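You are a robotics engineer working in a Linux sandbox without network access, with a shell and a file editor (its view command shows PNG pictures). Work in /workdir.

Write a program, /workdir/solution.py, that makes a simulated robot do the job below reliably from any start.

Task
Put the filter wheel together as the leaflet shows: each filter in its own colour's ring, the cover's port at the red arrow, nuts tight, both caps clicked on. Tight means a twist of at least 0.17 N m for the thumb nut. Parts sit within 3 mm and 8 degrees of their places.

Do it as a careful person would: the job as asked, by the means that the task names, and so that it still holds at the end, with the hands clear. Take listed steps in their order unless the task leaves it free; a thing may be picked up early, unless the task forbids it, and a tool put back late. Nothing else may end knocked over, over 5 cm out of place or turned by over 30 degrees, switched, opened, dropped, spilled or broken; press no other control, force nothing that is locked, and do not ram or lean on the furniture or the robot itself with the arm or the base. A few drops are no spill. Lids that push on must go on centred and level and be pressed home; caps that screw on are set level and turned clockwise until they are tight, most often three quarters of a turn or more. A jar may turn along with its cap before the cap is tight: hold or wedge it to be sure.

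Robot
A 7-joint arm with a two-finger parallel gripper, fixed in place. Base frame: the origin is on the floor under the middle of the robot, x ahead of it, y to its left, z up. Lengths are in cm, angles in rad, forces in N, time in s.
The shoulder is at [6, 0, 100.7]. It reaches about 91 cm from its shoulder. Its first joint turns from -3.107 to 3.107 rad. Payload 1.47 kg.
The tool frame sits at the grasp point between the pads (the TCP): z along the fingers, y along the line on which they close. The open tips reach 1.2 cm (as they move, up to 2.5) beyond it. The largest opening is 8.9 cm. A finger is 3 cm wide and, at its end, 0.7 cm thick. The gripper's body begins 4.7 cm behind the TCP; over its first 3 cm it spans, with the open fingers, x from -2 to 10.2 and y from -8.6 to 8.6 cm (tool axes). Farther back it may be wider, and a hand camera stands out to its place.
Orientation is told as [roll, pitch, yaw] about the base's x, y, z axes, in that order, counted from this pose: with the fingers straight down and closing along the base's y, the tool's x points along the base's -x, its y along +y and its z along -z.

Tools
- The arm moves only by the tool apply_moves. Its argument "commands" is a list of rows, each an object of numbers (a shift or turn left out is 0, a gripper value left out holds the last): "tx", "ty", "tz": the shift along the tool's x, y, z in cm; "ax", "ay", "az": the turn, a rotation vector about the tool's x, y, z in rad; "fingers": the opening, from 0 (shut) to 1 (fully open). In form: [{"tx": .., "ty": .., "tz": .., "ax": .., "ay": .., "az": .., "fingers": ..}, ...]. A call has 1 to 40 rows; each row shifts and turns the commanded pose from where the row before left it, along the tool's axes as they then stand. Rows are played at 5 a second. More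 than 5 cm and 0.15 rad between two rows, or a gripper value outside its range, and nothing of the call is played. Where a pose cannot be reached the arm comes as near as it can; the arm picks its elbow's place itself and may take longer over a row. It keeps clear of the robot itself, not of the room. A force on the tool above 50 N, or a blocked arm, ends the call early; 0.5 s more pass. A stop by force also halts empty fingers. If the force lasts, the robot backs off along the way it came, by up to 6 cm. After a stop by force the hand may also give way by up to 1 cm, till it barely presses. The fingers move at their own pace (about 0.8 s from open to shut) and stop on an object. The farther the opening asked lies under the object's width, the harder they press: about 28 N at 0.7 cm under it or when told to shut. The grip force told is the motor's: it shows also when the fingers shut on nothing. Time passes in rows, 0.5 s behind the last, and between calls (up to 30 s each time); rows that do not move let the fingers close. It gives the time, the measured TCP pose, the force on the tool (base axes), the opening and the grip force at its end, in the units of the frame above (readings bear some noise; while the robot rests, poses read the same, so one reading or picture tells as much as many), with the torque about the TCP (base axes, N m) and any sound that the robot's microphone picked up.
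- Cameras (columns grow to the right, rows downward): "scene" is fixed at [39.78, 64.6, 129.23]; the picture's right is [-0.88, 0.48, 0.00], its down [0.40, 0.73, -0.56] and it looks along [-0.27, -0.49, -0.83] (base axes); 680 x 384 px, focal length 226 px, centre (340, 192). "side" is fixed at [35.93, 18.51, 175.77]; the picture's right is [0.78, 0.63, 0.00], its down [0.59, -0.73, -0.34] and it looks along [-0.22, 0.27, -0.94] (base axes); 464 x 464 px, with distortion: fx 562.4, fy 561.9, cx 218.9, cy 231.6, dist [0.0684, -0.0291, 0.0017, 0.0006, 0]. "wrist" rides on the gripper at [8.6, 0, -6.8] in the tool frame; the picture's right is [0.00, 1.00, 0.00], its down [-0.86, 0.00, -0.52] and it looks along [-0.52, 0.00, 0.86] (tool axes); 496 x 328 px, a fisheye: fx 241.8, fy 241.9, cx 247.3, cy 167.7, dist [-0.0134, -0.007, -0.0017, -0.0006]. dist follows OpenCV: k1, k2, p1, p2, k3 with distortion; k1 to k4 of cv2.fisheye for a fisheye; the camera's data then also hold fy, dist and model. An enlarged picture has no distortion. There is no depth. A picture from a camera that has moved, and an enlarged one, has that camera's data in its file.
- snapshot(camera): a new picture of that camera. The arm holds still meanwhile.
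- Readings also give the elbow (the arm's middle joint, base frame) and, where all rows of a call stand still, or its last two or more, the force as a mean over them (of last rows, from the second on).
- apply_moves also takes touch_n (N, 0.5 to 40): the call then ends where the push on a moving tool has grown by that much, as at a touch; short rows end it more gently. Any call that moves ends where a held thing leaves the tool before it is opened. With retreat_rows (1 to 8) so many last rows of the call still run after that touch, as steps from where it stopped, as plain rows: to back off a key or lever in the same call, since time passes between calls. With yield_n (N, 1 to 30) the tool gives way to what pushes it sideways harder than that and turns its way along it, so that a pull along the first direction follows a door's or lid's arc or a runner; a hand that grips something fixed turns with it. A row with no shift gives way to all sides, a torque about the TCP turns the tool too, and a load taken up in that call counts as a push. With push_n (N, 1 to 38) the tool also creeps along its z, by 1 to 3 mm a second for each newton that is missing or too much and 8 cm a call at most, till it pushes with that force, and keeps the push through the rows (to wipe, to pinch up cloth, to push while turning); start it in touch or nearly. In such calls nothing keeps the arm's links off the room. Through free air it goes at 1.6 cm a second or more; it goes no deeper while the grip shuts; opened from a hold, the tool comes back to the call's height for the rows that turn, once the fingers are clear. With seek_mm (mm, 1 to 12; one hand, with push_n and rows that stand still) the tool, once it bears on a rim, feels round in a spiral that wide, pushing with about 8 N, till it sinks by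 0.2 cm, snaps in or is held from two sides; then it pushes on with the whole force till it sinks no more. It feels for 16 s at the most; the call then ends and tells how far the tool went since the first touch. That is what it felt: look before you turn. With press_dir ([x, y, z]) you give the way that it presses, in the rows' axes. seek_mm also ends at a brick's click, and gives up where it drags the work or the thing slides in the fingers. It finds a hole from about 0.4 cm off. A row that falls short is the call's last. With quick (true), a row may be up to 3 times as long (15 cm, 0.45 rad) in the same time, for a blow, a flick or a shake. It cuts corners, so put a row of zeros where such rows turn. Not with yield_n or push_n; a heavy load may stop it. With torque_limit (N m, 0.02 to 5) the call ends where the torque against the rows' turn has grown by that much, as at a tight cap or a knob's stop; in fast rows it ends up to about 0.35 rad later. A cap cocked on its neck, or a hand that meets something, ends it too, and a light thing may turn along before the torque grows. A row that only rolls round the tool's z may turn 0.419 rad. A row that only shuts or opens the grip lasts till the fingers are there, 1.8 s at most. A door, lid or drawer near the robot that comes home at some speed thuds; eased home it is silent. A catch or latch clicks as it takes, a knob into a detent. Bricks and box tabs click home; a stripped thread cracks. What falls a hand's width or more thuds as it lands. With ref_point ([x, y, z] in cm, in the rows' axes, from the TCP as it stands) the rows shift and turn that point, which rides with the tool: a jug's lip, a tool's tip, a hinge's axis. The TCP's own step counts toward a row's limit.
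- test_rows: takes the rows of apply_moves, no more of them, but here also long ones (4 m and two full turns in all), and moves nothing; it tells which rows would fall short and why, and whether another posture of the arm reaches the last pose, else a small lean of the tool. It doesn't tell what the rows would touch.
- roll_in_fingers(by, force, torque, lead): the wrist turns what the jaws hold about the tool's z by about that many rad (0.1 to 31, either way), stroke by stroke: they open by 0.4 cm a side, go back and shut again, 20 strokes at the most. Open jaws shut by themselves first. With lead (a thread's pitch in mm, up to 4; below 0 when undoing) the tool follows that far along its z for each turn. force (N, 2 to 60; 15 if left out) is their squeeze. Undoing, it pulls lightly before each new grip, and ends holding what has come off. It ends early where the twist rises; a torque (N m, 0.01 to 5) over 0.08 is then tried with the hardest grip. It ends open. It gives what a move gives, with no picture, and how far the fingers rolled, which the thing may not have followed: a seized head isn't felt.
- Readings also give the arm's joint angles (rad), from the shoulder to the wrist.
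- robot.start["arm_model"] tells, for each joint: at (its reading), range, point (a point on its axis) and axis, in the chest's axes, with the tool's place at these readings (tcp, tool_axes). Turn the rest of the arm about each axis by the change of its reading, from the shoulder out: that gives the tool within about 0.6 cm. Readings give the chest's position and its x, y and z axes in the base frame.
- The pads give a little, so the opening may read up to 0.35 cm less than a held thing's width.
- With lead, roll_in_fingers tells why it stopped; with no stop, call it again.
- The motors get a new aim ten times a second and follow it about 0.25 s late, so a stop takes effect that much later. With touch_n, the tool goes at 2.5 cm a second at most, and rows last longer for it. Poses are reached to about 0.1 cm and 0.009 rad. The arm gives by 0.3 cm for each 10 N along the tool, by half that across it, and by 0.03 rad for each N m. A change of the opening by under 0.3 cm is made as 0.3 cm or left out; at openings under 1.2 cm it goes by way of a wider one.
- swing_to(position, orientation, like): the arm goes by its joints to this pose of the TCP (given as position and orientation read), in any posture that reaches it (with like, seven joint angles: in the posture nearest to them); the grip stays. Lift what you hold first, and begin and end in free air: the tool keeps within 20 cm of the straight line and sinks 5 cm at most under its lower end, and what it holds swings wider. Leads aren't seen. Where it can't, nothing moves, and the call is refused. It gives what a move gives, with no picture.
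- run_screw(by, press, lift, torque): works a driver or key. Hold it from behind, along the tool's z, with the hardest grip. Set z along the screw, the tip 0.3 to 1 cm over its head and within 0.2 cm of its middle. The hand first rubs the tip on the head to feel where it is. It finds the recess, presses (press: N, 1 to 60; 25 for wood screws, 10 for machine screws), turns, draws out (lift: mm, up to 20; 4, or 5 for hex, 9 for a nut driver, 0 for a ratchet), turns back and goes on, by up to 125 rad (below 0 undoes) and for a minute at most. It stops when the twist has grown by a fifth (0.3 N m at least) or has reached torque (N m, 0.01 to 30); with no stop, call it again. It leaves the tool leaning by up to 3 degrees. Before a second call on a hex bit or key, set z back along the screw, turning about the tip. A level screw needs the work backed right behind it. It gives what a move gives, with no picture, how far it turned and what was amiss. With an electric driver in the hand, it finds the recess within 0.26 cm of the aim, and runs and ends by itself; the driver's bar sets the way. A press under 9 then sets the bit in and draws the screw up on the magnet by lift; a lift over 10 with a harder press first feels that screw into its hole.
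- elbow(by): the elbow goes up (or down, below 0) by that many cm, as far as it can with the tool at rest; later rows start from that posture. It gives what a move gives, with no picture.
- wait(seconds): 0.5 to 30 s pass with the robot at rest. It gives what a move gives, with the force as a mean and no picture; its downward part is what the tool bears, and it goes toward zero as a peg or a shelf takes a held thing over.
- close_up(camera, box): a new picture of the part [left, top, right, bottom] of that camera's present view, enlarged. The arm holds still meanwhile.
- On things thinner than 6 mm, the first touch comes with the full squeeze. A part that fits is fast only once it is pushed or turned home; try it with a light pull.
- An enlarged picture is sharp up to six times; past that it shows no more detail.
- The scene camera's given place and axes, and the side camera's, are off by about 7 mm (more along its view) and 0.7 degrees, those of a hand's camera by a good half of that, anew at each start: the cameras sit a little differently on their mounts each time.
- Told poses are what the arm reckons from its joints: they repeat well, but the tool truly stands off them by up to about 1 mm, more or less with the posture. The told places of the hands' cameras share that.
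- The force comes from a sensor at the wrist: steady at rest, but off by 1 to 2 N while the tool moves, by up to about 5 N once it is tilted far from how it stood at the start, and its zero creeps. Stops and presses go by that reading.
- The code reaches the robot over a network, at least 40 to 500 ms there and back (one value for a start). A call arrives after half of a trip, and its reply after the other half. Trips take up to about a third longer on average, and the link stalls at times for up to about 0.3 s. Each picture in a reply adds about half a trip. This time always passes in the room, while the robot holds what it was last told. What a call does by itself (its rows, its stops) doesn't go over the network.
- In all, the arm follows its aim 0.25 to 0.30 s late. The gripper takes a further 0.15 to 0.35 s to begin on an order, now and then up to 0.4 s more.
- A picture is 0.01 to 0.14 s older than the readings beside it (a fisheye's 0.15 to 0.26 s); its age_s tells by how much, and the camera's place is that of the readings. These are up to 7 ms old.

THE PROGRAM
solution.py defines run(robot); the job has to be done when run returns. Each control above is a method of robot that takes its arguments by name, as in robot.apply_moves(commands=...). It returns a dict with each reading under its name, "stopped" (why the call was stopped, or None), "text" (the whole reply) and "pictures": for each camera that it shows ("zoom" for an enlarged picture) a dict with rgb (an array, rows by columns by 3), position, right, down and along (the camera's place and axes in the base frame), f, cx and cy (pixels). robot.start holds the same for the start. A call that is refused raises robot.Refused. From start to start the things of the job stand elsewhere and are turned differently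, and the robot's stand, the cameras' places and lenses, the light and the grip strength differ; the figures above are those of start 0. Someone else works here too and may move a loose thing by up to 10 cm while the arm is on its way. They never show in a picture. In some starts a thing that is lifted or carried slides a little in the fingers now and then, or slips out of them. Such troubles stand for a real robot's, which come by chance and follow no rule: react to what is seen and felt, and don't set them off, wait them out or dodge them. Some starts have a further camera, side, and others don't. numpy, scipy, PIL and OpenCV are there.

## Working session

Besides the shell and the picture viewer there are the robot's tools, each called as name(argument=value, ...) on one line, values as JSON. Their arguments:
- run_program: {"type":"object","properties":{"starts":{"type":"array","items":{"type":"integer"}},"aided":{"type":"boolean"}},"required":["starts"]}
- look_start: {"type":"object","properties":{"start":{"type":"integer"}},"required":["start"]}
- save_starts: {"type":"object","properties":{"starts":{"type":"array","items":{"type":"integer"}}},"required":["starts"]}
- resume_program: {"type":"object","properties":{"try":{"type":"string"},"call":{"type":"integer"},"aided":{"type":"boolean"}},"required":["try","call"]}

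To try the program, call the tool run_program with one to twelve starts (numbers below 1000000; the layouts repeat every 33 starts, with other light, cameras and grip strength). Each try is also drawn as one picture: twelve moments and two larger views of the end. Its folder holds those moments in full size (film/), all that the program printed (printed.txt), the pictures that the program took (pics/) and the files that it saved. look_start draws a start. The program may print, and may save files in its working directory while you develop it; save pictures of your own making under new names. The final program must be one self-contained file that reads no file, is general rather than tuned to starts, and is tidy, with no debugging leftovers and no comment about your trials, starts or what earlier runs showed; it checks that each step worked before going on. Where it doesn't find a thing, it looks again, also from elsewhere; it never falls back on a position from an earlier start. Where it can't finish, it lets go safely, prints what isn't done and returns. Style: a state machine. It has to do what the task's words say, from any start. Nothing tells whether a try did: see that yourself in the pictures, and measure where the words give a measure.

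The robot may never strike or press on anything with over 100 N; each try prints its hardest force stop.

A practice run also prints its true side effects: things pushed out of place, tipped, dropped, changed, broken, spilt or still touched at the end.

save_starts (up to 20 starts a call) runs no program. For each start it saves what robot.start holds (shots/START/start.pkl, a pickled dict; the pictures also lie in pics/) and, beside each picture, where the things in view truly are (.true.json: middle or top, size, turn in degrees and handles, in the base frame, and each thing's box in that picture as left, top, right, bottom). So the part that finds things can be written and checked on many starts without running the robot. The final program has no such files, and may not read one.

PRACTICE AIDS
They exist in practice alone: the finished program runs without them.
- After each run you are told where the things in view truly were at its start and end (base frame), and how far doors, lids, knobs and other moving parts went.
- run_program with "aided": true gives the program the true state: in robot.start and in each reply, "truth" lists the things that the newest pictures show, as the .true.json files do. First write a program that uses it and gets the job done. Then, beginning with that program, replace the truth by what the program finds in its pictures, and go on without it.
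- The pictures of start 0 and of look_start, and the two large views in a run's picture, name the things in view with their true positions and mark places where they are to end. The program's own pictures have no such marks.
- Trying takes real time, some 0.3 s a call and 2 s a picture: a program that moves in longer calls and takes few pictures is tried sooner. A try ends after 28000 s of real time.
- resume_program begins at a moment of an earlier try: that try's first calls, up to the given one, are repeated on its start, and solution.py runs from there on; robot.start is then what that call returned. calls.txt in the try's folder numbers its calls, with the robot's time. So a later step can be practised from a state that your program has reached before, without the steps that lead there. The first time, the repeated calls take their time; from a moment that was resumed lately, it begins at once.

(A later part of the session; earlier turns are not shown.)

run_program(starts=[0,2,9,10,11,12,13,14,15,16,17,18], aided=true)

```text
start 0: the program ran to its end; ended at 575 s after 185 calls; force stops 0; side effects: none; picture: runs/030_start0/film.png
truly, at the start (base frame, cm): filter wheel base middle [13.7, 43.4, 78.6], turned 1.0 degrees; filter disc middle [-14.8, 36.6, 75.0], turned -89.0 degrees; camera filter middle [32.7, 42.2, 74.7], turned -4.0 degrees; camera filter middle [30.7, 33.2, 74.7], turned 74.0 degrees; camera filter middle [53.5, 38.9, 74.7], turned 174.0 degrees; camera filter middle [39.7, 43.4, 74.7], turned 20.0 degrees; camera filter middle [36.2, 35.7, 74.7], turned -112.0 degrees; camera filter middle [17.6, 30.5, 74.7], turned 109.0 degrees; wheel cover middle [-8.7, 54.6, 77.1], turned 1.0 degrees; shaft cap middle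 [31.6, 50.6, 74.6], turned -60.0 degrees; thumb nut middle [35.9, 49.5, 74.7], turned -7.0 degrees; thumb nut middle [42.8, 57.8, 74.7], turned 2.0 degrees; dust cap middle [28.3, 57.7, 74.6], turned -79.0 degrees
truly, at the end (base frame, cm): filter wheel base middle [13.7, 43.4, 78.6], turned 1.0 degrees; filter disc middle [-14.8, 36.6, 75.0], turned -89.0 degrees; camera filter middle [32.7, 42.2, 74.7], turned -4.0 degrees; camera filter middle [30.7, 33.2, 74.7], turned 74.0 degrees; camera filter middle [53.5, 38.9, 74.7], turned 174.0 degrees; camera filter middle [39.7, 43.4, 74.7], turned 20.0 degrees; camera filter middle [36.2, 35.7, 74.7], turned -112.0 degrees; camera filter middle [17.6, 30.5, 74.7], turned 109.0 degrees; wheel cover middle [-8.7, 54.6, 77.1], turned 1.0 degrees; shaft cap middle [31.6, 50.6, 74.6], turned -60.0 degrees; thumb nut middle [35.9, 49.5, 74.7], turned -7.0 degrees; thumb nut middle [42.8, 57.8, 74.7], turned 2.0 degrees; dust cap middle [47.1, 43.1, 74.6], turned 53.0 degrees
The filter wheel is put together.

start 2: the program ran to its end; ended at 485 s after 168 calls; force stops 0; side effects: none; picture: runs/030_start2/film.png
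truly, at the start (base frame, cm): filter wheel base middle [16.5, 49.8, 78.6], turned -89.0 degrees; filter disc middle [-2.4, 33.5, 75.0], turned 58.0 degrees; camera filter middle [32.9, 49.2, 74.7], turned -39.0 degrees; camera filter middle [17.6, 34.9, 74.7], turned 132.0 degrees; camera filter middle [55.7, 36.8, 74.7], turned 178.0 degrees; camera filter middle [54.2, 53.6, 74.7], turned 152.0 degrees; camera filter middle [31.6, 29.5, 74.7], turned -123.0 degrees; camera filter middle [37.2, 38.9, 74.7], turned -74.0 degrees; wheel cover middle [-5.4, 61.6, 77.1], turned 1.0 degrees; shaft cap middle [29.5, 39.5, 74.6], turned -9.0 degrees; thumb nut middle [43.5, 58.3, 74.7], turned 28.0 degrees; thumb nut middle [41.4, 51.9, 74.7], turned -130.0 degrees; dust cap middle [34.9, 57.2, 74.6], turned 98.0 degrees; leaflet middle [29.6, 75.1, 87.3], turned 4.0 degrees
truly, at the end (base frame, cm): filter wheel base middle [16.5, 49.8, 78.6], turned -89.0 degrees; filter disc middle [-2.4, 33.5, 75.0], turned 58.0 degrees; camera filter middle [32.9, 49.2, 74.7], turned -39.0 degrees; camera filter middle [17.6, 34.9, 74.7], turned 132.0 degrees; camera filter middle [55.7, 36.8, 74.7], turned 178.0 degrees; camera filter middle [54.2, 53.6, 74.7], turned 152.0 degrees; camera filter middle [31.6, 29.5, 74.7], turned -123.0 degrees; camera filter middle [37.2, 38.9, 74.7], turned -74.0 degrees; wheel cover middle [-5.4, 61.6, 77.1], turned 1.0 degrees; shaft cap middle [29.5, 39.5, 74.6], turned -9.0 degrees; thumb nut middle [43.5, 58.3, 74.7], turned 28.0 degrees; thumb nut middle [41.4, 51.9, 74.7], turned -130.0 degrees; dust cap middle [41.8, 34.7, 74.6], turned -106.0 degrees; leaflet middle [29.6, 75.1, 87.3], turned 4.0 degrees
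The filter wheel is put together.

start 9: the program crashed; ended at 1133 s after 329 calls; force stops 0; side effects: none; picture: runs/030_start9/film.png
truly, at the start (base frame, cm): filter wheel base middle [8.1, 58.1, 78.6], turned -84.0 degrees; filter disc middle [-15.2, 38.6, 75.0], turned -58.0 degrees; camera filter middle [19.7, 35.5, 74.7], turned -4.0 degrees; camera filter middle [21.8, 40.8, 74.7], turned 46.0 degrees; camera filter middle [42.9, 34.5, 74.7], turned 97.0 degrees; camera filter middle [38.1, 39.2, 74.7], turned 6.0 degrees; camera filter middle [30.2, 38.8, 74.7], turned 72.0 degrees; camera filter middle [21.1, 46.3, 74.7], turned 171.0 degrees; wheel cover middle [-17.9, 57.6, 77.1], turned 2.0 degrees; shaft cap middle [28.7, 52.2, 74.6], turned 4.0 degrees; thumb nut middle [15.6, 41.3, 74.7], turned 56.0 degrees; thumb nut middle [31.0, 57.4, 74.7], turned 120.0 degrees; dust cap middle [22.4, 61.4, 74.6], turned 74.0 degrees; leaflet middle [6.5, 84.6, 87.3], turned 3.0 degrees
truly, at the end (base frame, cm): filter wheel base middle [8.1, 58.1, 78.6], turned -84.0 degrees; filter disc middle [8.1, 58.1, 79.4], turned -83.0 degrees; camera filter middle [19.7, 35.5, 74.7], turned -4.0 degrees; camera filter middle [21.8, 40.8, 74.7], turned 46.0 degrees; camera filter middle [42.9, 34.5, 74.7], turned 97.0 degrees; camera filter middle [12.6, 58.7, 79.3], turned 33.0 degrees; camera filter middle [9.9, 62.3, 79.3], turned 123.0 degrees; camera filter middle [7.2, 60.5, 79.8], turned 166.0 degrees; wheel cover middle [-17.9, 57.6, 77.1], turned 2.0 degrees; shaft cap middle [28.7, 52.2, 74.6], turned 4.0 degrees; thumb nut middle [15.6, 41.3, 74.7], turned 56.0 degrees; thumb nut middle [31.0, 57.4, 74.7], turned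 120.0 degrees; dust cap middle [22.3, 61.6, 74.6], turned 75.0 degrees; leaflet middle [6.5, 84.6, 87.3], turned 3.0 degrees
filter 1: the part has slipped out of the fingers
filter 2: the part is not where it was
filter 2: the part has slipped out of the fingers
filter 3: the part has slipped out of the fingers
Traceback (most recent call last):
  File "solution.py", line 2146, in run
    job.run()
    ~~~~~~~^^
  File "solution.py", line 1416, in run
    self.state = getattr(self, self.state.name.lower())()
                 ~~~~~~~~~~~~~~~~~~~~~~~~~~~~~~~~~~~~~~^^
  File "solution.py", line 2123, in g
    try: return f(job,*a,**k)
                ~^^^^^^^^^^^^
  File "solution.py", line 1996, in search
    if not self.scout.seek(part):
           ~~~~~~~~~~~~~~~^^^^^^
  File "solution.py", line 1344, in seek
    self.survey()
    ~~~~~~~~~~~^^
  File "solution.py", line 1331, in survey
    self.take_stock(views)
    ~~~~~~~~~~~~~~~^^^^^^^
  File "solution.py", line 1306, in take_stock
    self.find_stray(views[-1], part)
    ~~~~~~~~~~~~~~~^^^^^^^^^^^^^^^^^
  File "solution.py", line 1259, in find_stray
    self.examine(part.kind, middle, floor)
    ~~~~~~~~~~~~^^^^^^^^^^^^^^^^^^^^^^^^^^
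  File "solution.py", line 1266, in examine
    result, views = fit_any_way_up([look().behind(self.bench.obstacles())], kind, middle, floor), []
                                    ~~~~^^
  File "solution.py", line 1264, in look
    return self.camera.close(middle + Box([-1] * 3, [1] * 3).outline() * (kind.radius + 0.8))
           ~~~~~~~~~~~~~~~~~^^^^^^^^^^^^^^^^^^^^^^^^^^^^^^^^^^^^^^^^^^^^^^^^^^^^^^^^^^^^^^^^^
  File "solution.py", line 959, in close
    return self._view(self.arm.robot.close_up(camera="wrist", box=[int(v) for v in box])["pictures"]["zoom"])
                      ~~~~~~~~~~~~~~~~~~~~~~~^^^^^^^^^^^^^^^^^^^^^^^^^^^^^^^^^^^^^^^^^^^
  File "solution.py", line 2062, in call
    if t-_T0>globals().get('CAP',1e9): raise RuntimeError('dev cap')
                                       ^^^^^^^^^^^^^^^^^^^^^^^^^^^^^
RuntimeError: dev cap

start 10: the program crashed; ended at 1238 s after 343 calls; force stops 0; side effects: fw cap on the floor; picture: runs/030_start10/film.png
truly, at the start (base frame, cm): filter wheel base middle [12.4, 51.6, 78.6], turned 85.0 degrees; filter disc middle [-12.3, 35.3, 75.0], turned 5.0 degrees; camera filter middle [34.7, 43.7, 74.7], turned -6.0 degrees; camera filter middle [19.9, 37.3, 74.7], turned 122.0 degrees; camera filter middle [50.2, 32.8, 74.7], turned 47.0 degrees; camera filter middle [51.9, 45.4, 74.7], turned -152.0 degrees; camera filter middle [36.8, 30.7, 74.7], turned 0.0 degrees; camera filter middle [31.5, 36.8, 74.7], turned 6.0 degrees; wheel cover middle [-10.3, 54.0, 77.1], turned 2.0 degrees; shaft cap middle [28.9, 48.5, 74.6], turned -3.0 degrees; thumb nut middle [27.0, 53.7, 74.7], turned -176.0 degrees; thumb nut middle [41.9, 42.2, 74.7], turned 39.0 degrees; dust cap middle [38.6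, 59.3, 74.6], turned -5.0 degrees
truly, at the end (base frame, cm): filter wheel base middle [12.4, 51.6, 78.6], turned 85.0 degrees; filter disc middle [12.4, 51.6, 79.4], turned 85.0 degrees; camera filter middle [34.7, 43.7, 74.7], turned -6.0 degrees; camera filter middle [19.9, 37.3, 74.7], turned 122.0 degrees; camera filter middle [50.2, 32.8, 74.7], turned 47.0 degrees; camera filter middle [51.9, 45.4, 74.7], turned -152.0 degrees; camera filter middle [36.8, 30.7, 74.7], turned 0.0 degrees; camera filter middle [31.5, 36.8, 74.7], turned 6.0 degrees; wheel cover middle [12.4, 51.6, 81.1], turned 86.0 degrees; shaft cap middle [28.9, 48.5, 74.6], turned -3.0 degrees; thumb nut middle [13.1, 60.1, 83.1], turned -74.0 degrees; thumb nut middle [41.9, 42.2, 74.7], turned 39.0 degrees; dust cap middle [8.9, -56.3, 2.1], turned -108.0 degrees
disc onto the shaft: the arm did not get there: out of reach
thumb nut 1: the part has slipped out of the fingers
dust cap: the part has slipped out of the fingers
Traceback (most recent call last):
  File "solution.py", line 2146, in run
    job.run()
    ~~~~~~~^^
  File "solution.py", line 1416, in run
    self.state = getattr(self, self.state.name.lower())()
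                 ~~~~~~~~~~~~~~~~~~~~~~~~~~~~~~~~~~~~~~^^
  File "solution.py", line 2123, in g
    try: return f(job,*a,**k)
                ~^^^^^^^^^^^^
  File "solution.py", line 1996, in search
    if not self.scout.seek(part):
           ~~~~~~~~~~~~~~~^^^^^^
  File "solution.py", line 1344, in seek
    self.survey()
    ~~~~~~~~~~~^^
  File "solution.py", line 1331, in survey
    self.take_stock(views)
    ~~~~~~~~~~~~~~~^^^^^^^
  File "solution.py", line 1306, in take_stock
    self.find_stray(views[-1], part)
    ~~~~~~~~~~~~~~~^^^^^^^^^^^^^^^^^
  File "solution.py", line 1259, in find_stray
    self.examine(part.kind, middle, floor)
    ~~~~~~~~~~~~^^^^^^^^^^^^^^^^^^^^^^^^^^
  File "solution.py", line 1266, in examine
    result, views = fit_any_way_up([look().behind(self.bench.obstacles())], kind, middle, floor), []
                                    ~~~~^^
  File "solution.py", line 1264, in look
    return self.camera.close(middle + Box([-1] * 3, [1] * 3).outline() * (kind.radius + 0.8))
           ~~~~~~~~~~~~~~~~~^^^^^^^^^^^^^^^^^^^^^^^^^^^^^^^^^^^^^^^^^^^^^^^^^^^^^^^^^^^^^^^^^
  File "solution.py", line 959, in close
    return self._view(self.arm.robot.close_up(camera="wrist", box=[int(v) for v in box])["pictures"]["zoom"])
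                      ~~~~~~~~~~~~~~~~~~~~~~~^^^^^^^^^^^^^^^^^^^^^^^^^^^^^^^^^^^^^^^^^^^
  File "solution.py", line 2062, in call
    if t-_T0>globals().get('CAP',1e9): raise RuntimeError('dev cap')
                                       ^^^^^^^^^^^^^^^^^^^^^^^^^^^^^
RuntimeError: dev cap

start 11: the program crashed; ended at 1125 s after 296 calls; force stops 0; side effects: none; picture: runs/030_start11/film.png
truly, at the start (base frame, cm): filter wheel base middle [25.4, 49.5, 78.6], turned 2.0 degrees; filter disc middle [-1.5, 36.8, 75.0], turned -179.0 degrees; camera filter middle [47.6, 48.2, 74.7], turned -36.0 degrees; camera filter middle [31.9, 37.0, 74.7], turned -74.0 degrees; camera filter middle [50.2, 27.1, 74.7], turned -22.0 degrees; camera filter middle [56.0, 45.4, 74.7], turned 95.0 degrees; camera filter middle [49.5, 34.8, 74.7], turned -78.0 degrees; camera filter middle [29.0, 31.2, 74.7], turned 101.0 degrees; wheel cover middle [-1.8, 53.8, 77.1], turned 8.0 degrees; shaft cap middle [38.6, 53.4, 74.6], turned -96.0 degrees; thumb nut middle [41.3, 58.4, 74.7], turned 0.0 degrees; thumb nut middle [55.1, 52.4, 74.7], turned 142.0 degrees; dust cap middle [49.0, 59.8, 74.6], turned -17.0 degrees; leaflet middle [19.4, 78.0, 87.3], turned -11.0 degrees
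truly, at the end (base frame, cm): filter wheel base middle [25.4, 49.6, 78.6], turned 2.0 degrees; filter disc middle [25.4, 49.6, 79.4], turned 2.0 degrees; camera filter middle [47.6, 48.2, 74.7], turned -36.0 degrees; camera filter middle [31.9, 37.0, 74.7], turned -74.0 degrees; camera filter middle [50.2, 27.1, 74.7], turned -22.0 degrees; camera filter middle [25.3, 54.1, 79.3], turned 97.0 degrees; camera filter middle [21.5, 51.7, 79.3], turned -71.0 degrees; camera filter middle [21.6, 47.2, 79.6], turned -146.0 degrees; wheel cover middle [-1.8, 53.8, 77.1], turned 8.0 degrees; shaft cap middle [25.4, 49.6, 81.0], turned -94.0 degrees; thumb nut middle [41.3, 58.4, 74.7], turned 0.0 degrees; thumb nut middle [55.1, 52.4, 74.7], turned 142.0 degrees; dust cap middle [49.0, 59.8, 74.6], turned -17.0 degrees
filter 1: the part is not where it was
filter 2: the part has slipped out of the fingers
filter 3: the part has slipped out of the fingers
Traceback (most recent call last):
  File "solution.py", line 2146, in run
    job.run()
    ~~~~~~~^^
  File "solution.py", line 1416, in run
    self.state = getattr(self, self.state.name.lower())()
                 ~~~~~~~~~~~~~~~~~~~~~~~~~~~~~~~~~~~~~~^^
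  File "solution.py", line 2123, in g
    try: return f(job,*a,**k)
                ~^^^^^^^^^^^^
  File "solution.py", line 1996, in search
    if not self.scout.seek(part):
           ~~~~~~~~~~~~~~~^^^^^^
  File "solution.py", line 1344, in seek
    self.survey()
    ~~~~~~~~~~~^^
  File "solution.py", line 1325, in survey
    views.append(self.camera.wide())
                 ~~~~~~~~~~~~~~~~^^
  File "solution.py", line 950, in wide
    return self._view(self.arm.robot.snapshot(camera="wrist")["pictures"]["wrist"])
                      ~~~~~~~~~~~~~~~~~~~~~~~^^^^^^^^^^^^^^^^
  File "solution.py", line 2062, in call
    if t-_T0>globals().get('CAP',1e9): raise RuntimeError('dev cap')
                                       ^^^^^^^^^^^^^^^^^^^^^^^^^^^^^
RuntimeError: dev cap

start 12: the program crashed; ended at 1094 s after 318 calls; force stops 0; side effects: fw red on the floor; picture: runs/030_start12/film.png
truly, at the start (base frame, cm): filter wheel base middle [25.6, 54.6, 78.6], turned 85.0 degrees; filter disc middle [0.6, 37.6, 75.0], turned 90.0 degrees; camera filter middle [49.4, 48.5, 74.7], turned 26.0 degrees; camera filter middle [32.8, 35.8, 74.7], turned -114.0 degrees; camera filter middle [56.0, 34.9, 74.7], turned -153.0 degrees; camera filter middle [59.6, 41.1, 74.7], turned 74.0 degrees; camera filter middle [48.5, 36.3, 74.7], turned 48.0 degrees; camera filter middle [42.2, 42.7, 74.7], turned 7.0 degrees; wheel cover middle [-1.3, 56.0, 77.1], turned 19.0 degrees; shaft cap middle [39.4, 38.2, 74.6], turned -20.0 degrees; thumb nut middle [47.8, 56.5, 74.7], turned -114.0 degrees; thumb nut middle [52.6, 58.3, 74.7], turned 124.0 degrees; dust cap middle [39.9, 58.7, 74.6], turned -80.0 degrees; leaflet middle [25.8, 79.6, 87.3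], turned -3.0 degrees
truly, at the end (base frame, cm): filter wheel base middle [25.6, 54.6, 78.6], turned 85.0 degrees; filter disc middle [25.6, 54.6, 79.4], turned 85.0 degrees; camera filter middle [110.0, 7.7, 1.4], turned 136.0 degrees; camera filter middle [32.8, 35.8, 74.7], turned -114.0 degrees; camera filter middle [56.0, 34.9, 74.7], turned -153.0 degrees; camera filter middle [21.2, 55.1, 79.3], turned -21.0 degrees; camera filter middle [23.0, 51.0, 79.3], turned 42.0 degrees; camera filter middle [27.5, 50.6, 79.3], turned -20.0 degrees; wheel cover middle [-1.3, 56.0, 77.1], turned 19.0 degrees; shaft cap middle [39.4, 38.2, 74.6], turned -20.0 degrees; thumb nut middle [47.8, 56.5, 74.7], turned -114.0 degrees; thumb nut middle [52.6, 58.3, 74.7], turned 124.0 degrees; dust cap middle [39.9, 58.7, 74.6], turned -80.0 degrees; leaflet middle [25.8, 79.6, 87.3], turned -3.0 degrees
filter 1: the part has slipped out of the fingers
filter 3: the part has slipped out of the fingers
filter 4: the part has slipped out of the fingers
Traceback (most recent call last):
  File "solution.py", line 2146, in run
    job.run()
    ~~~~~~~^^
  File "solution.py", line 1416, in run
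    self.state = getattr(self, self.state.name.lower())()
                 ~~~~~~~~~~~~~~~~~~~~~~~~~~~~~~~~~~~~~~^^
  File "solution.py", line 2123, in g
    try: return f(job,*a,**k)
                ~^^^^^^^^^^^^
  File "solution.py", line 1996, in search
    if not self.scout.seek(part):
           ~~~~~~~~~~~~~~~^^^^^^
  File "solution.py", line 1337, in seek
    self.hover(np.r_[part.pose.p[:2], self.bench.height], 26.0, (yaw, 0.0))
    ~~~~~~~~~~^^^^^^^^^^^^^^^^^^^^^^^^^^^^^^^^^^^^^^^^^^^^^^^^^^^^^^^^^^^^^
  File "solution.py", line 1140, in hover
    if self.arm.can_reach(*self.route(goal)):
       ~~~~~~~~~~~~~~~~~~^^^^^^^^^^^^^^^^^^^
  File "solution.py", line 882, in can_reach
    return "would fall short" not in self.robot.test_rows(commands=self.rows(poses[:41]))
                                     ~~~~~~~~~~~~~~~~~~~~^^^^^^^^^^^^^^^^^^^^^^^^^^^^^^^^
  File "solution.py", line 2062, in call
    if t-_T0>globals().get('CAP',1e9): raise RuntimeError('dev cap')
                                       ^^^^^^^^^^^^^^^^^^^^^^^^^^^^^
RuntimeError: dev cap

start 13: the program ran to its end; ended at 449 s after 181 calls; force stops 0; side effects: none; picture: runs/030_start13/film.png
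truly, at the start (base frame, cm): filter wheel base middle [37.1, 53.2, 78.6], turned -43.0 degrees; filter disc middle [13.5, 52.3, 75.0], turned 41.0 degrees; camera filter middle [52.4, 35.2, 74.7], turned -66.0 degrees; camera filter middle [29.1, 32.1, 74.7], turned 103.0 degrees; camera filter middle [46.3, 18.2, 74.7], turned -132.0 degrees; camera filter middle [56.6, 26.5, 74.7], turned 76.0 degrees; camera filter middle [39.1, 22.6, 74.7], turned 40.0 degrees; camera filter middle [31.2, 40.6, 74.7], turned -26.0 degrees; wheel cover middle [24.5, 75.4, 77.1], turned -20.0 degrees; shaft cap middle [46.2, 38.7, 74.6], turned 65.0 degrees; thumb nut middle [61.7, 36.6, 74.7], turned -154.0 degrees; thumb nut middle [68.2, 33.7, 74.7], turned 101.0 degrees; dust cap middle [59.3, 43.3, 74.6], turned 6.0 degrees
truly, at the end (base frame, cm): filter wheel base middle [37.1, 53.2, 78.6], turned -43.0 degrees; filter disc middle [37.1, 53.2, 79.4], turned -43.0 degrees; camera filter middle [40.2, 46.3, 79.3], turned -68.0 degrees; camera filter middle [29.1, 32.1, 74.7], turned 103.0 degrees; camera filter middle [46.3, 18.2, 74.7], turned -132.0 degrees; camera filter middle [56.6, 26.5, 74.7], turned 76.0 degrees; camera filter middle [39.1, 22.6, 74.7], turned 40.0 degrees; camera filter middle [31.2, 40.6, 74.7], turned -26.0 degrees; wheel cover middle [24.5, 75.4, 77.1], turned -20.0 degrees; shaft cap middle [37.1, 53.2, 81.0], turned 62.0 degrees; thumb nut middle [61.7, 36.6, 74.7], turned -154.0 degrees; thumb nut middle [68.2, 33.7, 74.7], turned 101.0 degrees; dust cap middle [59.3, 43.3, 74.6], turned 6.0 degrees; leaflet middle [64.6, 69.9, 87.3], turned -44.0 degrees
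filter 4: the part has slipped out of the fingers
filter 4: the arm did not get there: stopped in row 19: the force on the tool changed by as much as was asked; the commanded pose now lies on the row's line, as far along as the tool got
filter 4: the arm did not get there: stopped in row 22: the force on the tool changed by as much as was asked; the commanded pose now lies on the row's line, as far along as the tool got
filter 4: the arm did not get there: stopped in row 14: the force on the tool changed by as much as was asked; the commanded pose now lies on the row's line, as far along as the tool got
filter 4: the arm did not get there: stopped in row 18: the force on the tool changed by as much as was asked; the commanded pose now lies on the row's line, as far along as the tool got
filter 4: the fingers met something on the way down
filter 4: the arm did not get there: stopped in row 21: the force on the tool changed by as much as was asked; the commanded pose now lies on the row's line, as far along as the tool got
filter 4: the arm did not get there: stopped in row 10: the force on the tool changed by as much as was asked; the commanded pose now lies on the row's line, as far along as the tool got
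filter 4: the arm did not get there: stopped in row 17: the force on the tool changed by as much as was asked; the commanded pose now lies on the row's line, as far along as the tool got
filter 4: the arm did not get there: stopped in row 19: the force on the tool changed by as much as was asked; the commanded pose now lies on the row's line, as far along as the tool got
filter 4: the arm did not get there: stopped in row 21: the force on the tool changed by as much as was asked; the commanded pose now lies on the row's line, as far along as the tool got
filter 4: the arm did not get there: stopped in row 10: the force on the tool changed by as much as was asked; the commanded pose now lies on the row's line, as far along as the tool got
Not done: filter 4, filter 5, filter 6

start 14: the program ran to its end; ended at 870 s after 245 calls; force stops 0; side effects: none; picture: runs/030_start14/film.png
truly, at the start (base frame, cm): filter wheel base middle [23.3, 46.1, 78.6], turned 1.0 degrees; filter disc middle [1.6, 37.4, 75.0], turned -104.0 degrees; camera filter middle [49.1, 45.0, 74.7], turned -46.0 degrees; camera filter middle [30.0, 34.1, 74.7], turned -17.0 degrees; camera filter middle [62.5, 33.7, 74.7], turned -73.0 degrees; camera filter middle [57.2, 30.9, 74.7], turned 167.0 degrees; camera filter middle [38.6, 31.3, 74.7], turned 112.0 degrees; camera filter middle [40.3, 46.3, 74.7], turned -5.0 degrees; wheel cover middle [-1.1, 57.0, 77.1], turned 176.0 degrees; shaft cap middle [39.1, 58.9, 74.6], turned 60.0 degrees; thumb nut middle [44.6, 51.1, 74.7], turned -64.0 degrees; thumb nut middle [60.2, 47.1, 74.7], turned 116.0 degrees; dust cap middle [44.5, 67.6, 74.6], turned -137.0 degrees
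truly, at the end (base frame, cm): filter wheel base middle [23.3, 46.1, 78.6], turned 1.0 degrees; filter disc middle [23.3, 46.1, 79.4], turned 1.0 degrees; camera filter middle [49.1, 45.0, 74.7], turned -46.0 degrees; camera filter middle [30.0, 34.1, 74.7], turned -17.0 degrees; camera filter middle [62.5, 33.7, 74.7], turned -73.0 degrees; camera filter middle [57.2, 30.9, 74.7], turned 167.0 degrees; camera filter middle [38.6, 31.3, 74.7], turned 112.0 degrees; camera filter middle [40.3, 46.3, 74.7], turned -5.0 degrees; wheel cover middle [23.2, 46.0, 81.1], turned 1.0 degrees; shaft cap middle [39.1, 58.9, 74.6], turned 60.0 degrees; thumb nut middle [31.8, 46.2, 83.1], turned 153.0 degrees; thumb nut middle [14.8, 45.9, 83.1], turned -141.0 degrees; dust cap middle [44.5, 67.6, 74.6], turned -137.0 degrees; leaflet middle [17.6, 80.1, 87.3], turned 5.0 degrees
thumb nut 1: the part has slipped out of the fingers
thumb nut 2: the part has slipped out of the fingers
The filter wheel is put together.

start 15: the program crashed; ended at 1220 s after 315 calls; force stops 0; side effects: none; picture: runs/030_start15/film.png
truly, at the start (base frame, cm): filter wheel base middle [15.2, 51.4, 78.6], turned -68.0 degrees; filter disc middle [-6.0, 36.1, 75.0], turned -176.0 degrees; camera filter middle [45.4, 46.3, 74.7], turned -173.0 degrees; camera filter middle [16.3, 33.9, 74.7], turned -93.0 degrees; camera filter middle [38.5, 38.3, 74.7], turned 14.0 degrees; camera filter middle [54.9, 47.4, 74.7], turned -66.0 degrees; camera filter middle [44.3, 33.6, 74.7], turned -99.0 degrees; camera filter middle [32.2, 55.3, 74.7], turned 7.0 degrees; wheel cover middle [-12.0, 56.2, 77.1], turned 16.0 degrees; shaft cap middle [29.7, 48.5, 74.6],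 turned 13.0 degrees; thumb nut middle [33.2, 37.2, 74.7], turned 25.0 degrees; thumb nut middle [35.7, 50.5, 74.7], turned 98.0 degrees; dust cap middle [42.4, 60.5, 74.6], turned 98.0 degrees
truly, at the end (base frame, cm): filter wheel base middle [15.2, 51.4, 78.6], turned -68.0 degrees; filter disc middle [15.2, 51.4, 79.4], turned -68.0 degrees; camera filter middle [45.4, 46.3, 74.7], turned -173.0 degrees; camera filter middle [16.3, 33.9, 74.7], turned -93.0 degrees; camera filter middle [38.5, 38.3, 74.7], turned 14.0 degrees; camera filter middle [54.9, 47.4, 74.7], turned -66.0 degrees; camera filter middle [44.3, 33.6, 74.7], turned -99.0 degrees; camera filter middle [32.2, 55.3, 74.7], turned 7.0 degrees; wheel cover middle [15.2, 51.4, 81.1], turned -68.0 degrees; shaft cap middle [29.7, 48.5, 74.6], turned 13.0 degrees; thumb nut middle [12.0, 59.3, 83.1], turned 93.0 degrees; thumb nut middle [35.7, 50.5, 74.7], turned 98.0 degrees; dust cap middle [12.4, 50.7, 84.1], turned 105.0 degrees
thumb nut 2: the part has slipped out of the fingers
dust cap: the part has slipped out of the fingers
Traceback (most recent call last):
  File "solution.py", line 2146, in run
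    job.run()
    ~~~~~~~^^
  File "solution.py", line 1416, in run
    self.state = getattr(self, self.state.name.lower())()
                 ~~~~~~~~~~~~~~~~~~~~~~~~~~~~~~~~~~~~~~^^
  File "solution.py", line 2123, in g
    try: return f(job,*a,**k)
                ~^^^^^^^^^^^^
  File "solution.py", line 1996, in search
    if not self.scout.seek(part):
           ~~~~~~~~~~~~~~~^^^^^^
  File "solution.py", line 1344, in seek
    self.survey()
    ~~~~~~~~~~~^^
  File "solution.py", line 1331, in survey
    self.take_stock(views)
    ~~~~~~~~~~~~~~~^^^^^^^
  File "solution.py", line 1306, in take_stock
    self.find_stray(views[-1], part)
    ~~~~~~~~~~~~~~~^^^^^^^^^^^^^^^^^
  File "solution.py", line 1259, in find_stray
    self.examine(part.kind, middle, floor)
    ~~~~~~~~~~~~^^^^^^^^^^^^^^^^^^^^^^^^^^
  File "solution.py", line 1271, in examine
    self.hover(middle, 0.0, (yaw, yaw / 2, 0.0))
    ~~~~~~~~~~^^^^^^^^^^^^^^^^^^^^^^^^^^^^^^^^^^
  File "solution.py", line 1140, in hover
    if self.arm.can_reach(*self.route(goal)):
       ~~~~~~~~~~~~~~~~~~^^^^^^^^^^^^^^^^^^^
  File "solution.py", line 882, in can_reach
    return "would fall short" not in self.robot.test_rows(commands=self.rows(poses[:41]))
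                                     ~~~~~~~~~~~~~~~~~~~~^^^^^^^^^^^^^^^^^^^^^^^^^^^^^^^^
  File "solution.py", line 2062, in call
    if t-_T0>globals().get('CAP',1e9): raise RuntimeError('dev cap')
                                       ^^^^^^^^^^^^^^^^^^^^^^^^^^^^^
RuntimeError: dev cap

start 16: the program ran to its end; ended at 735 s after 240 calls; force stops 0; side effects: none; picture: runs/030_start16/film.png
truly, at the start (base frame, cm): filter wheel base middle [14.2, 53.7, 78.6], turned -96.0 degrees; filter disc middle [-11.0, 38.0, 75.0], turned -48.0 degrees; camera filter middle [36.4, 40.1, 74.7], turned 15.0 degrees; camera filter middle [20.3, 33.1, 74.7], turned 29.0 degrees; camera filter middle [40.5, 48.3, 74.7], turned -137.0 degrees; camera filter middle [48.4, 59.8, 74.7], turned -110.0 degrees; camera filter middle [29.2, 36.0, 74.7], turned -147.0 degrees; camera filter middle [21.3, 38.4, 74.7], turned 1.0 degrees; wheel cover middle [-12.7, 59.8, 77.1], turned 21.0 degrees; shaft cap middle [19.4, 68.1, 74.6], turned -26.0 degrees; thumb nut middle [27.6, 60.8, 74.7], turned -125.0 degrees; thumb nut middle [40.8, 58.8, 74.7], turned 74.0 degrees; dust cap middle [31.6, 68.9, 74.6], turned 95.0 degrees
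truly, at the end (base frame, cm): filter wheel base middle [14.2, 53.7, 78.6], turned -96.0 degrees; filter disc middle [14.2, 53.7, 79.4], turned -97.0 degrees; camera filter middle [36.4, 40.1, 74.7], turned 15.0 degrees; camera filter middle [20.3, 33.1, 74.7], turned 29.0 degrees; camera filter middle [40.5, 48.3, 74.7], turned -137.0 degrees; camera filter middle [48.4, 59.8, 74.7], turned -110.0 degrees; camera filter middle [29.2, 36.0, 74.7], turned -147.0 degrees; camera filter middle [21.3, 38.4, 74.7], turned 1.0 degrees; wheel cover middle [14.1, 53.7, 81.1], turned -96.0 degrees; shaft cap middle [19.4, 68.1, 74.6], turned -26.0 degrees; thumb nut middle [27.6, 60.8, 74.7], turned -125.0 degrees; thumb nut middle [40.8, 58.8, 74.7], turned 74.0 degrees; dust cap middle [9.7, 54.2, 83.8], turned 112.0 degrees; leaflet middle [4.9, 86.2, 87.3], turned 2.0 degrees
dust cap: the part has slipped out of the fingers
dust cap: the part has slipped out of the fingers
dust cap: the part has slipped out of the fingers
The filter wheel is put together.

start 17: the program ran to its end; ended at 572 s after 191 calls; force stops 0; side effects: none; picture: runs/030_start17/film.png
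truly, at the start (base frame, cm): filter wheel base middle [12.8, 44.4, 78.6], turned 99.0 degrees; filter disc middle [-6.4, 35.2, 75.0], turned 167.0 degrees; camera filter middle [29.0, 31.5, 74.7], turned 104.0 degrees; camera filter middle [19.5, 28.7, 74.7], turned 60.0 degrees; camera filter middle [47.2, 28.0, 74.7], turned 132.0 degrees; camera filter middle [44.2, 36.3, 74.7], turned 119.0 degrees; camera filter middle [40.4, 47.3, 74.7], turned -37.0 degrees; camera filter middle [27.7, 41.5, 74.7], turned -175.0 degrees; wheel cover middle [-12.7, 53.7, 77.1], turned 0.0 degrees; shaft cap middle [16.3, 59.3, 74.6], turned -56.0 degrees; thumb nut middle [36.5, 56.4, 74.7], turned -111.0 degrees; thumb nut middle [46.5, 48.4, 74.7], turned 132.0 degrees; dust cap middle [34.7, 64.0, 74.6], turned -125.0 degrees; leaflet middle [3.2, 76.7, 87.3], turned -8.0 degrees
truly, at the end (base frame, cm): filter wheel base middle [12.8, 44.4, 78.6], turned 99.0 degrees; filter disc middle [12.8, 44.4, 79.4], turned 99.0 degrees; camera filter middle [29.0, 31.5, 74.7], turned 104.0 degrees; camera filter middle [19.5, 28.7, 74.7], turned 60.0 degrees; camera filter middle [47.2, 28.0, 74.7], turned 132.0 degrees; camera filter middle [44.2, 36.3, 74.7], turned 119.0 degrees; camera filter middle [40.4, 47.3, 74.7], turned -37.0 degrees; camera filter middle [27.7, 41.5, 74.7], turned -175.0 degrees; wheel cover middle [-12.7, 53.7, 77.1], turned 0.0 degrees; shaft cap middle [12.8, 44.4, 81.0], turned 1.0 degrees; thumb nut middle [36.5, 56.4, 74.7], turned -111.0 degrees; thumb nut middle [46.5, 48.4, 74.7], turned 132.0 degrees; dust cap middle [34.7, 64.0, 74.6], turned -125.0 degrees; leaflet middle [3.2, 76.7, 87.3], turned -8.0 degrees
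shaft cap: the part is not where it was
shaft cap: the part has slipped out of the fingers
shaft cap: the part has slipped out of the fingers
The filter wheel is put together.

start 18: the program crashed; ended at 1126 s after 296 calls; force stops 0; side effects: none; picture: runs/030_start18/film.png
truly, at the start (base frame, cm): filter wheel base middle [24.0, 45.5, 78.6], turned 0.0 degrees; filter disc middle [4.1, 35.7, 75.0], turned -93.0 degrees; camera filter middle [44.8, 43.7, 74.7], turned -90.0 degrees; camera filter middle [31.8, 31.7, 74.7], turned -65.0 degrees; camera filter middle [55.4, 32.7, 74.7], turned 42.0 degrees; camera filter middle [53.5, 55.3, 74.7], turned -135.0 degrees; camera filter middle [43.9, 37.3, 74.7], turned -10.0 degrees; camera filter middle [41.9, 52.3, 74.7], turned 15.0 degrees; wheel cover middle [-7.8, 56.6, 77.1], turned 97.0 degrees; shaft cap middle [38.7, 45.9, 74.6], turned -48.0 degrees; thumb nut middle [44.6, 58.9, 74.7], turned -123.0 degrees; thumb nut middle [47.6, 54.1, 74.7], turned -170.0 degrees; dust cap middle [38.2, 59.8, 74.6], turned 38.0 degrees
truly, at the end (base frame, cm): filter wheel base middle [24.0, 45.5, 78.6], turned 0.0 degrees; filter disc middle [24.0, 45.5, 79.4], turned 0.0 degrees; camera filter middle [46.2, 43.5, 74.7], turned -79.0 degrees; camera filter middle [31.8, 31.7, 74.7], turned -65.0 degrees; camera filter middle [55.4, 32.7, 74.7], turned 42.0 degrees; camera filter middle [53.5, 55.3, 74.7], turned -135.0 degrees; camera filter middle [43.9, 37.3, 74.7], turned -10.0 degrees; camera filter middle [41.9, 52.3, 74.7], turned 15.0 degrees; wheel cover middle [23.9, 45.5, 81.1], turned 0.0 degrees; shaft cap middle [40.2, 40.6, 74.6], turned -70.0 degrees;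 thumb nut middle [44.6, 58.9, 74.7], turned -123.0 degrees; thumb nut middle [38.7, 58.3, 75.2], turned 97.0 degrees; dust cap middle [37.6, 61.5, 74.6], turned 31.0 degrees
thumb nut 1: the part has slipped out of the fingers
thumb nut 1: the part has slipped out of the fingers
Traceback (most recent call last):
  File "solution.py", line 2146, in run
    job.run()
    ~~~~~~~^^
  File "solution.py", line 1416, in run
    self.state = getattr(self, self.state.name.lower())()
                 ~~~~~~~~~~~~~~~~~~~~~~~~~~~~~~~~~~~~~~^^
  File "solution.py", line 2123, in g
    try: return f(job,*a,**k)
                ~^^^^^^^^^^^^
  File "solution.py", line 1996, in search
    if not self.scout.seek(part):
           ~~~~~~~~~~~~~~~^^^^^^
  File "solution.py", line 1344, in seek
    self.survey()
    ~~~~~~~~~~~^^
  File "solution.py", line 1322, in survey
    if not arm.can_reach(*way):
           ~~~~~~~~~~~~~^^^^^^
  File "solution.py", line 882, in can_reach
    return "would fall short" not in self.robot.test_rows(commands=self.rows(poses[:41]))
                                     ~~~~~~~~~~~~~~~~~~~~^^^^^^^^^^^^^^^^^^^^^^^^^^^^^^^^
  File "solution.py", line 2062, in call
    if t-_T0>globals().get('CAP',1e9): raise RuntimeError('dev cap')
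                                       ^^^^^^^^^^^^^^^^^^^^^^^^^^^^^
RuntimeError: dev cap
```

```bash
cd /workdir; for r in 0 2; do grep -E '^\*\* (TRUE)|TROUBLE' runs/030_start$r/trace.txt | cut -c9-100; done; for r in 9 11 15 18; do echo "--- $r"; n=$(grep -n 'DROP' runs/030_start$r/trace.txt | tail -1 | cut -d: -f1); tail -n +$n runs/030_start$r/trace.txt | grep -E 'snapshot|any_way|TROUBLE|confirm|DROP' | sed 's/  */ /g; s/{} (.*//; s/any_way//' | cut -c1-110 | head -14; done
```

```text
held dust cap [47.1, 43.5, 76.7] tilt 95 [74.4, 78.9]
free dust cap [46.6, 43.2, 76.1] tilt 90 [73.5, 78.7]
held dust cap [46.7, 43.2, 74.6] tilt 180 [74.0, 75.2]
free dust cap [46.7, 43.2, 74.6] tilt 180 [74.0, 75.2]
held dust cap [45.7, 43.4, 76.1] tilt 90 [73.7, 78.6]
free dust cap [46.1, 43.8, 76.1] tilt 90 [73.7, 78.5]
held dust cap [47.1, 43.0, 74.6] tilt 1 [74.0, 75.3]
free dust cap [47.1, 43.1, 74.6] tilt 0 [74.0, 75.2]
held dust cap [52.8, 39.2, 76.6] tilt 96 [73.7, 79.6]
free dust cap [52.7, 39.3, 76.1] tilt 90 [73.2, 79.1]
held dust cap [42.0, 34.6, 74.6] tilt 180 [74.0, 75.2]
free dust cap [42.0, 34.5, 74.6] tilt 180 [74.0, 75.2]
held dust cap [41.8, 34.7, 76.1] tilt 90 [73.2, 79.0]
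free dust cap [41.8, 34.7, 76.1] tilt 90 [73.2, 79.0]
held dust cap [41.8, 34.7, 74.7] tilt 1 [74.1, 75.4]
free dust cap [41.8, 34.7, 74.6] tilt 0 [74.0, 75.2]
--- 9
** DROP filter 3 frac 0.92 row 14/16
!! TROUBLE the part has slipped out of the fingers
 confirm BASE s=0.82 n=282 p=[ 7.99 58.16 74.06] yaw=-84.4 tilt=0.000
 confirm BASE s=0.82 n=282 p=[ 7.99 58.16 74.06] yaw=-84.4 tilt=0.000
 #254 snapshot 
 [1] filter from [ 7.71 58.85 81.99] s=0.56 n=142 mid=[ 7.81 59.62 82.56] tilt=1.58
 [3] filter from [ 7.81 59.62 82.56] s=0.34 n=350 mid=[ 7.61 60.2 82.22] tilt=0.40
 [1] filter from [-8.72 58.83 79.32] s=0.59 n=97 mid=[-8.32 59.36 79.4 ] tilt=2.56
 [3] filter from [-8.32 59.36 79.4 ] s=0.13 n=364 mid=[-8.26 59.77 79.21] tilt=1.54
 [1] filter from [-10.36 59.48 76.87] s=0.22 n=99 mid=[-9.16 59.7 77.45] tilt=1.55
 [1] filter from [-16. 55.07 80.43] s=0.15 n=14 mid=[-16.28 54.57 80.3 ] tilt=0.02
 [1] filter from [-15.82 54.03 81.1 ] s=0.20 n=11 mid=[-15.9 54.68 80.96] tilt=0.12
 #280 snapshot 
 [1] filter from [ 7.44 58.16 82.03] s=0.40 n=146 mid=[ 7.48 58.63 82.45] tilt=1.57
--- 11
** DROP filter 3 frac 0.95 row 14/16
!! TROUBLE the part has slipped out of the fingers
 confirm BASE s=0.88 n=248 p=[25.38 49.58 74.04] yaw=2.2 tilt=0.000
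 #178 snapshot 
 [1] filter from [22.29 45.09 80.09] s=0.35 n=120 mid=[22.64 45.86 80.58] tilt=1.57
 [1] filter from [19.68 49.49 80.09] s=0.52 n=107 mid=[19.83 49.88 80.51] tilt=1.58
 [3] filter from [19.83 49.88 80.51] s=0.23 n=348 mid=[19.79 49.84 80.56] tilt=0.79
 [1] filter from [25.39 45.42 80.09] s=0.66 n=98 mid=[25.73 45.18 79.93] tilt=0.16
 [3] filter from [25.73 45.18 79.93] s=0.42 n=294 mid=[25.58 45.51 79.36] tilt=0.01
 [1] filter from [23.29 57.25 78.67] s=0.54 n=24 mid=[23.93 55.05 79.19] tilt=1.61
 [3] filter from [23.93 55.05 79.19] s=0.40 n=212 mid=[24.52 55.26 79.3 ] tilt=0.84
 [1] filter from [26.55 57.42 78.67] s=0.51 n=77 mid=[26.66 56.55 79.18] tilt=1.67
 [3] filter from [26.66 56.55 79.18] s=0.35 n=270 mid=[26.16 56.58 79.06] tilt=1.59
 #222 snapshot 
--- 15
** DROP dust cap frac 1.00 row 22/24
!! TROUBLE the part has slipped out of the fingers
 confirm BASE s=0.81 n=99 p=[15.26 51.36 74.07] yaw=-68.4 tilt=0.000
 confirm BASE s=0.80 n=99 p=[15.26 51.36 74.06] yaw=-68.4 tilt=0.000
 #196 snapshot 
 [1] dust cap from [10.73 49.87 85.12] s=0.48 n=82 mid=[11.25 50.45 86.37] tilt=0.81
 [1] dust cap from [11.79 50.53 85.12] s=0.60 n=82 mid=[11.97 51.38 86.15] tilt=0.69
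 [3] dust cap from [11.97 51.38 86.15] s=0.28 n=379 mid=[12.37 50.61 84.51] tilt=3.09
 [1] dust cap from [11.93 49.34 85.12] s=0.50 n=106 mid=[13.13 48.69 86.46] tilt=1.59
 [3] dust cap from [13.13 48.69 86.46] s=0.21 n=383 mid=[12.75 49.24 86.27] tilt=2.39
 [1] dust cap from [10.86 48.67 85.12] s=0.26 n=136 mid=[12.16 48.28 86.57] tilt=1.56
 [1] dust cap from [10.46 51.07 85.12] s=0.44 n=96 mid=[12.14 50.74 86.2 ] tilt=2.38
 #222 snapshot 
 [1] dust cap from [11.35 49.62 85.05] s=0.53 n=83 mid=[10.98 50.03 86.04] tilt=0.61
--- 18
** DROP thumb nut 1 frac 0.95 row 16/18
!! TROUBLE the part has slipped out of the fingers
 confirm BASE s=0.72 n=158 p=[23.94 45.56 74.03] yaw=-0.1 tilt=0.000
 confirm BASE s=0.70 n=158 p=[23.94 45.56 74.03] yaw=-0.1 tilt=0.000
 confirm BASE s=0.71 n=154 p=[23.93 45.74 74.03] yaw=-0.2 tilt=0.000
 #146 snapshot 
 [1] thumb nut from [39.94 41.09 75.02] s=0.60 n=147 mid=[40.08 41.04 75.49] tilt=1.55
 [3] thumb nut from [40.08 41.04 75.49] s=0.32 n=461 mid=[40.02 40.63 74.72] tilt=3.12
 [1] thumb nut from [40.09 40.85 75.02] s=0.44 n=144 mid=[40.5 40.31 75.45] tilt=1.54
 #160 snapshot 
 [1] thumb nut from [39.68 40.78 75.02] s=0.45 n=173 mid=[39.46 40.49 75.42] tilt=1.59
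 [1] thumb nut from [40.01 40.68 75.02] s=0.57 n=140 mid=[39.82 40.73 75.25] tilt=1.56
 [3] thumb nut from [39.82 40.73 75.25] s=0.38 n=433 mid=[40.23 40.73 74.71] tilt=1.57
 [1] thumb nut from [31.83 29.98 75.02] s=0.35 n=98 mid=[31.86 30.53 75.37] tilt=1.65
```

```bash
cd /workdir && cat src/*.py > main.py && cp main.py solution.py && wc -l src/*.py && ls w | head -100 && ls -d */ && ls runs 2>/dev/null | tail -30
```

```text
    14 src/00_head.py
   222 src/10_geometry.py
   157 src/20_parts.py
   373 src/30_vision.py
   200 src/40_arm.py
   381 src/50_bench.py
   693 src/60_job.py
  2040 total
__pycache__
a.png
b0.pkl
build.sh
c1.py
c2.py
c3.py
c4.py
c5.py
cl.py
dev.py
dev.sh
devmain.py
devp.sh
e1.py
e10.py
e11.py
e2.py
e2a.log
e2a.pkl
e2b.log
e2b.pkl
e3.py
e4.py
e5.py
e6.py
e7.py
e8.py
e9.py
ed.py
exp.py
exp_tip.py
f1.py
g_all.py
g_b2.py
g_base.py
g_disc.py
geo.py
harness.py
load.py
m0.pkl
m1.pkl
mont.py
o1.txt
o2.txt
plan028.py
plan029.py
plan030.py
prov.py
rl.py
s1.py
s2.py
s3.py
s4.py
s5.py
s6.py
s7.py
s8.py
slips.py
src_018
src_019
src_021
src_022
src_025
src_027
sum.py
sw.py
t1.py
t2.py
t3.py
t4.py
tail.py
tb.py
tr.py
tt.py
viewlog.py
z1.py
z2.py
__pycache__/
pics/
runs/
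shots/
src/
start0/
w/
028_start3
028_start4
028_start5
028_start6
028_start7
028_start8
029_start0
029_start1
029_start10
029_start186
029_start2
029_start3
029_start4
029_start5
029_start6
029_start7
029_start8
029_start9
030_start0
030_start10
030_start11
030_start12
030_start13
030_start14
030_start15
030_start16
030_start17
030_start18
030_start2
030_start9
```

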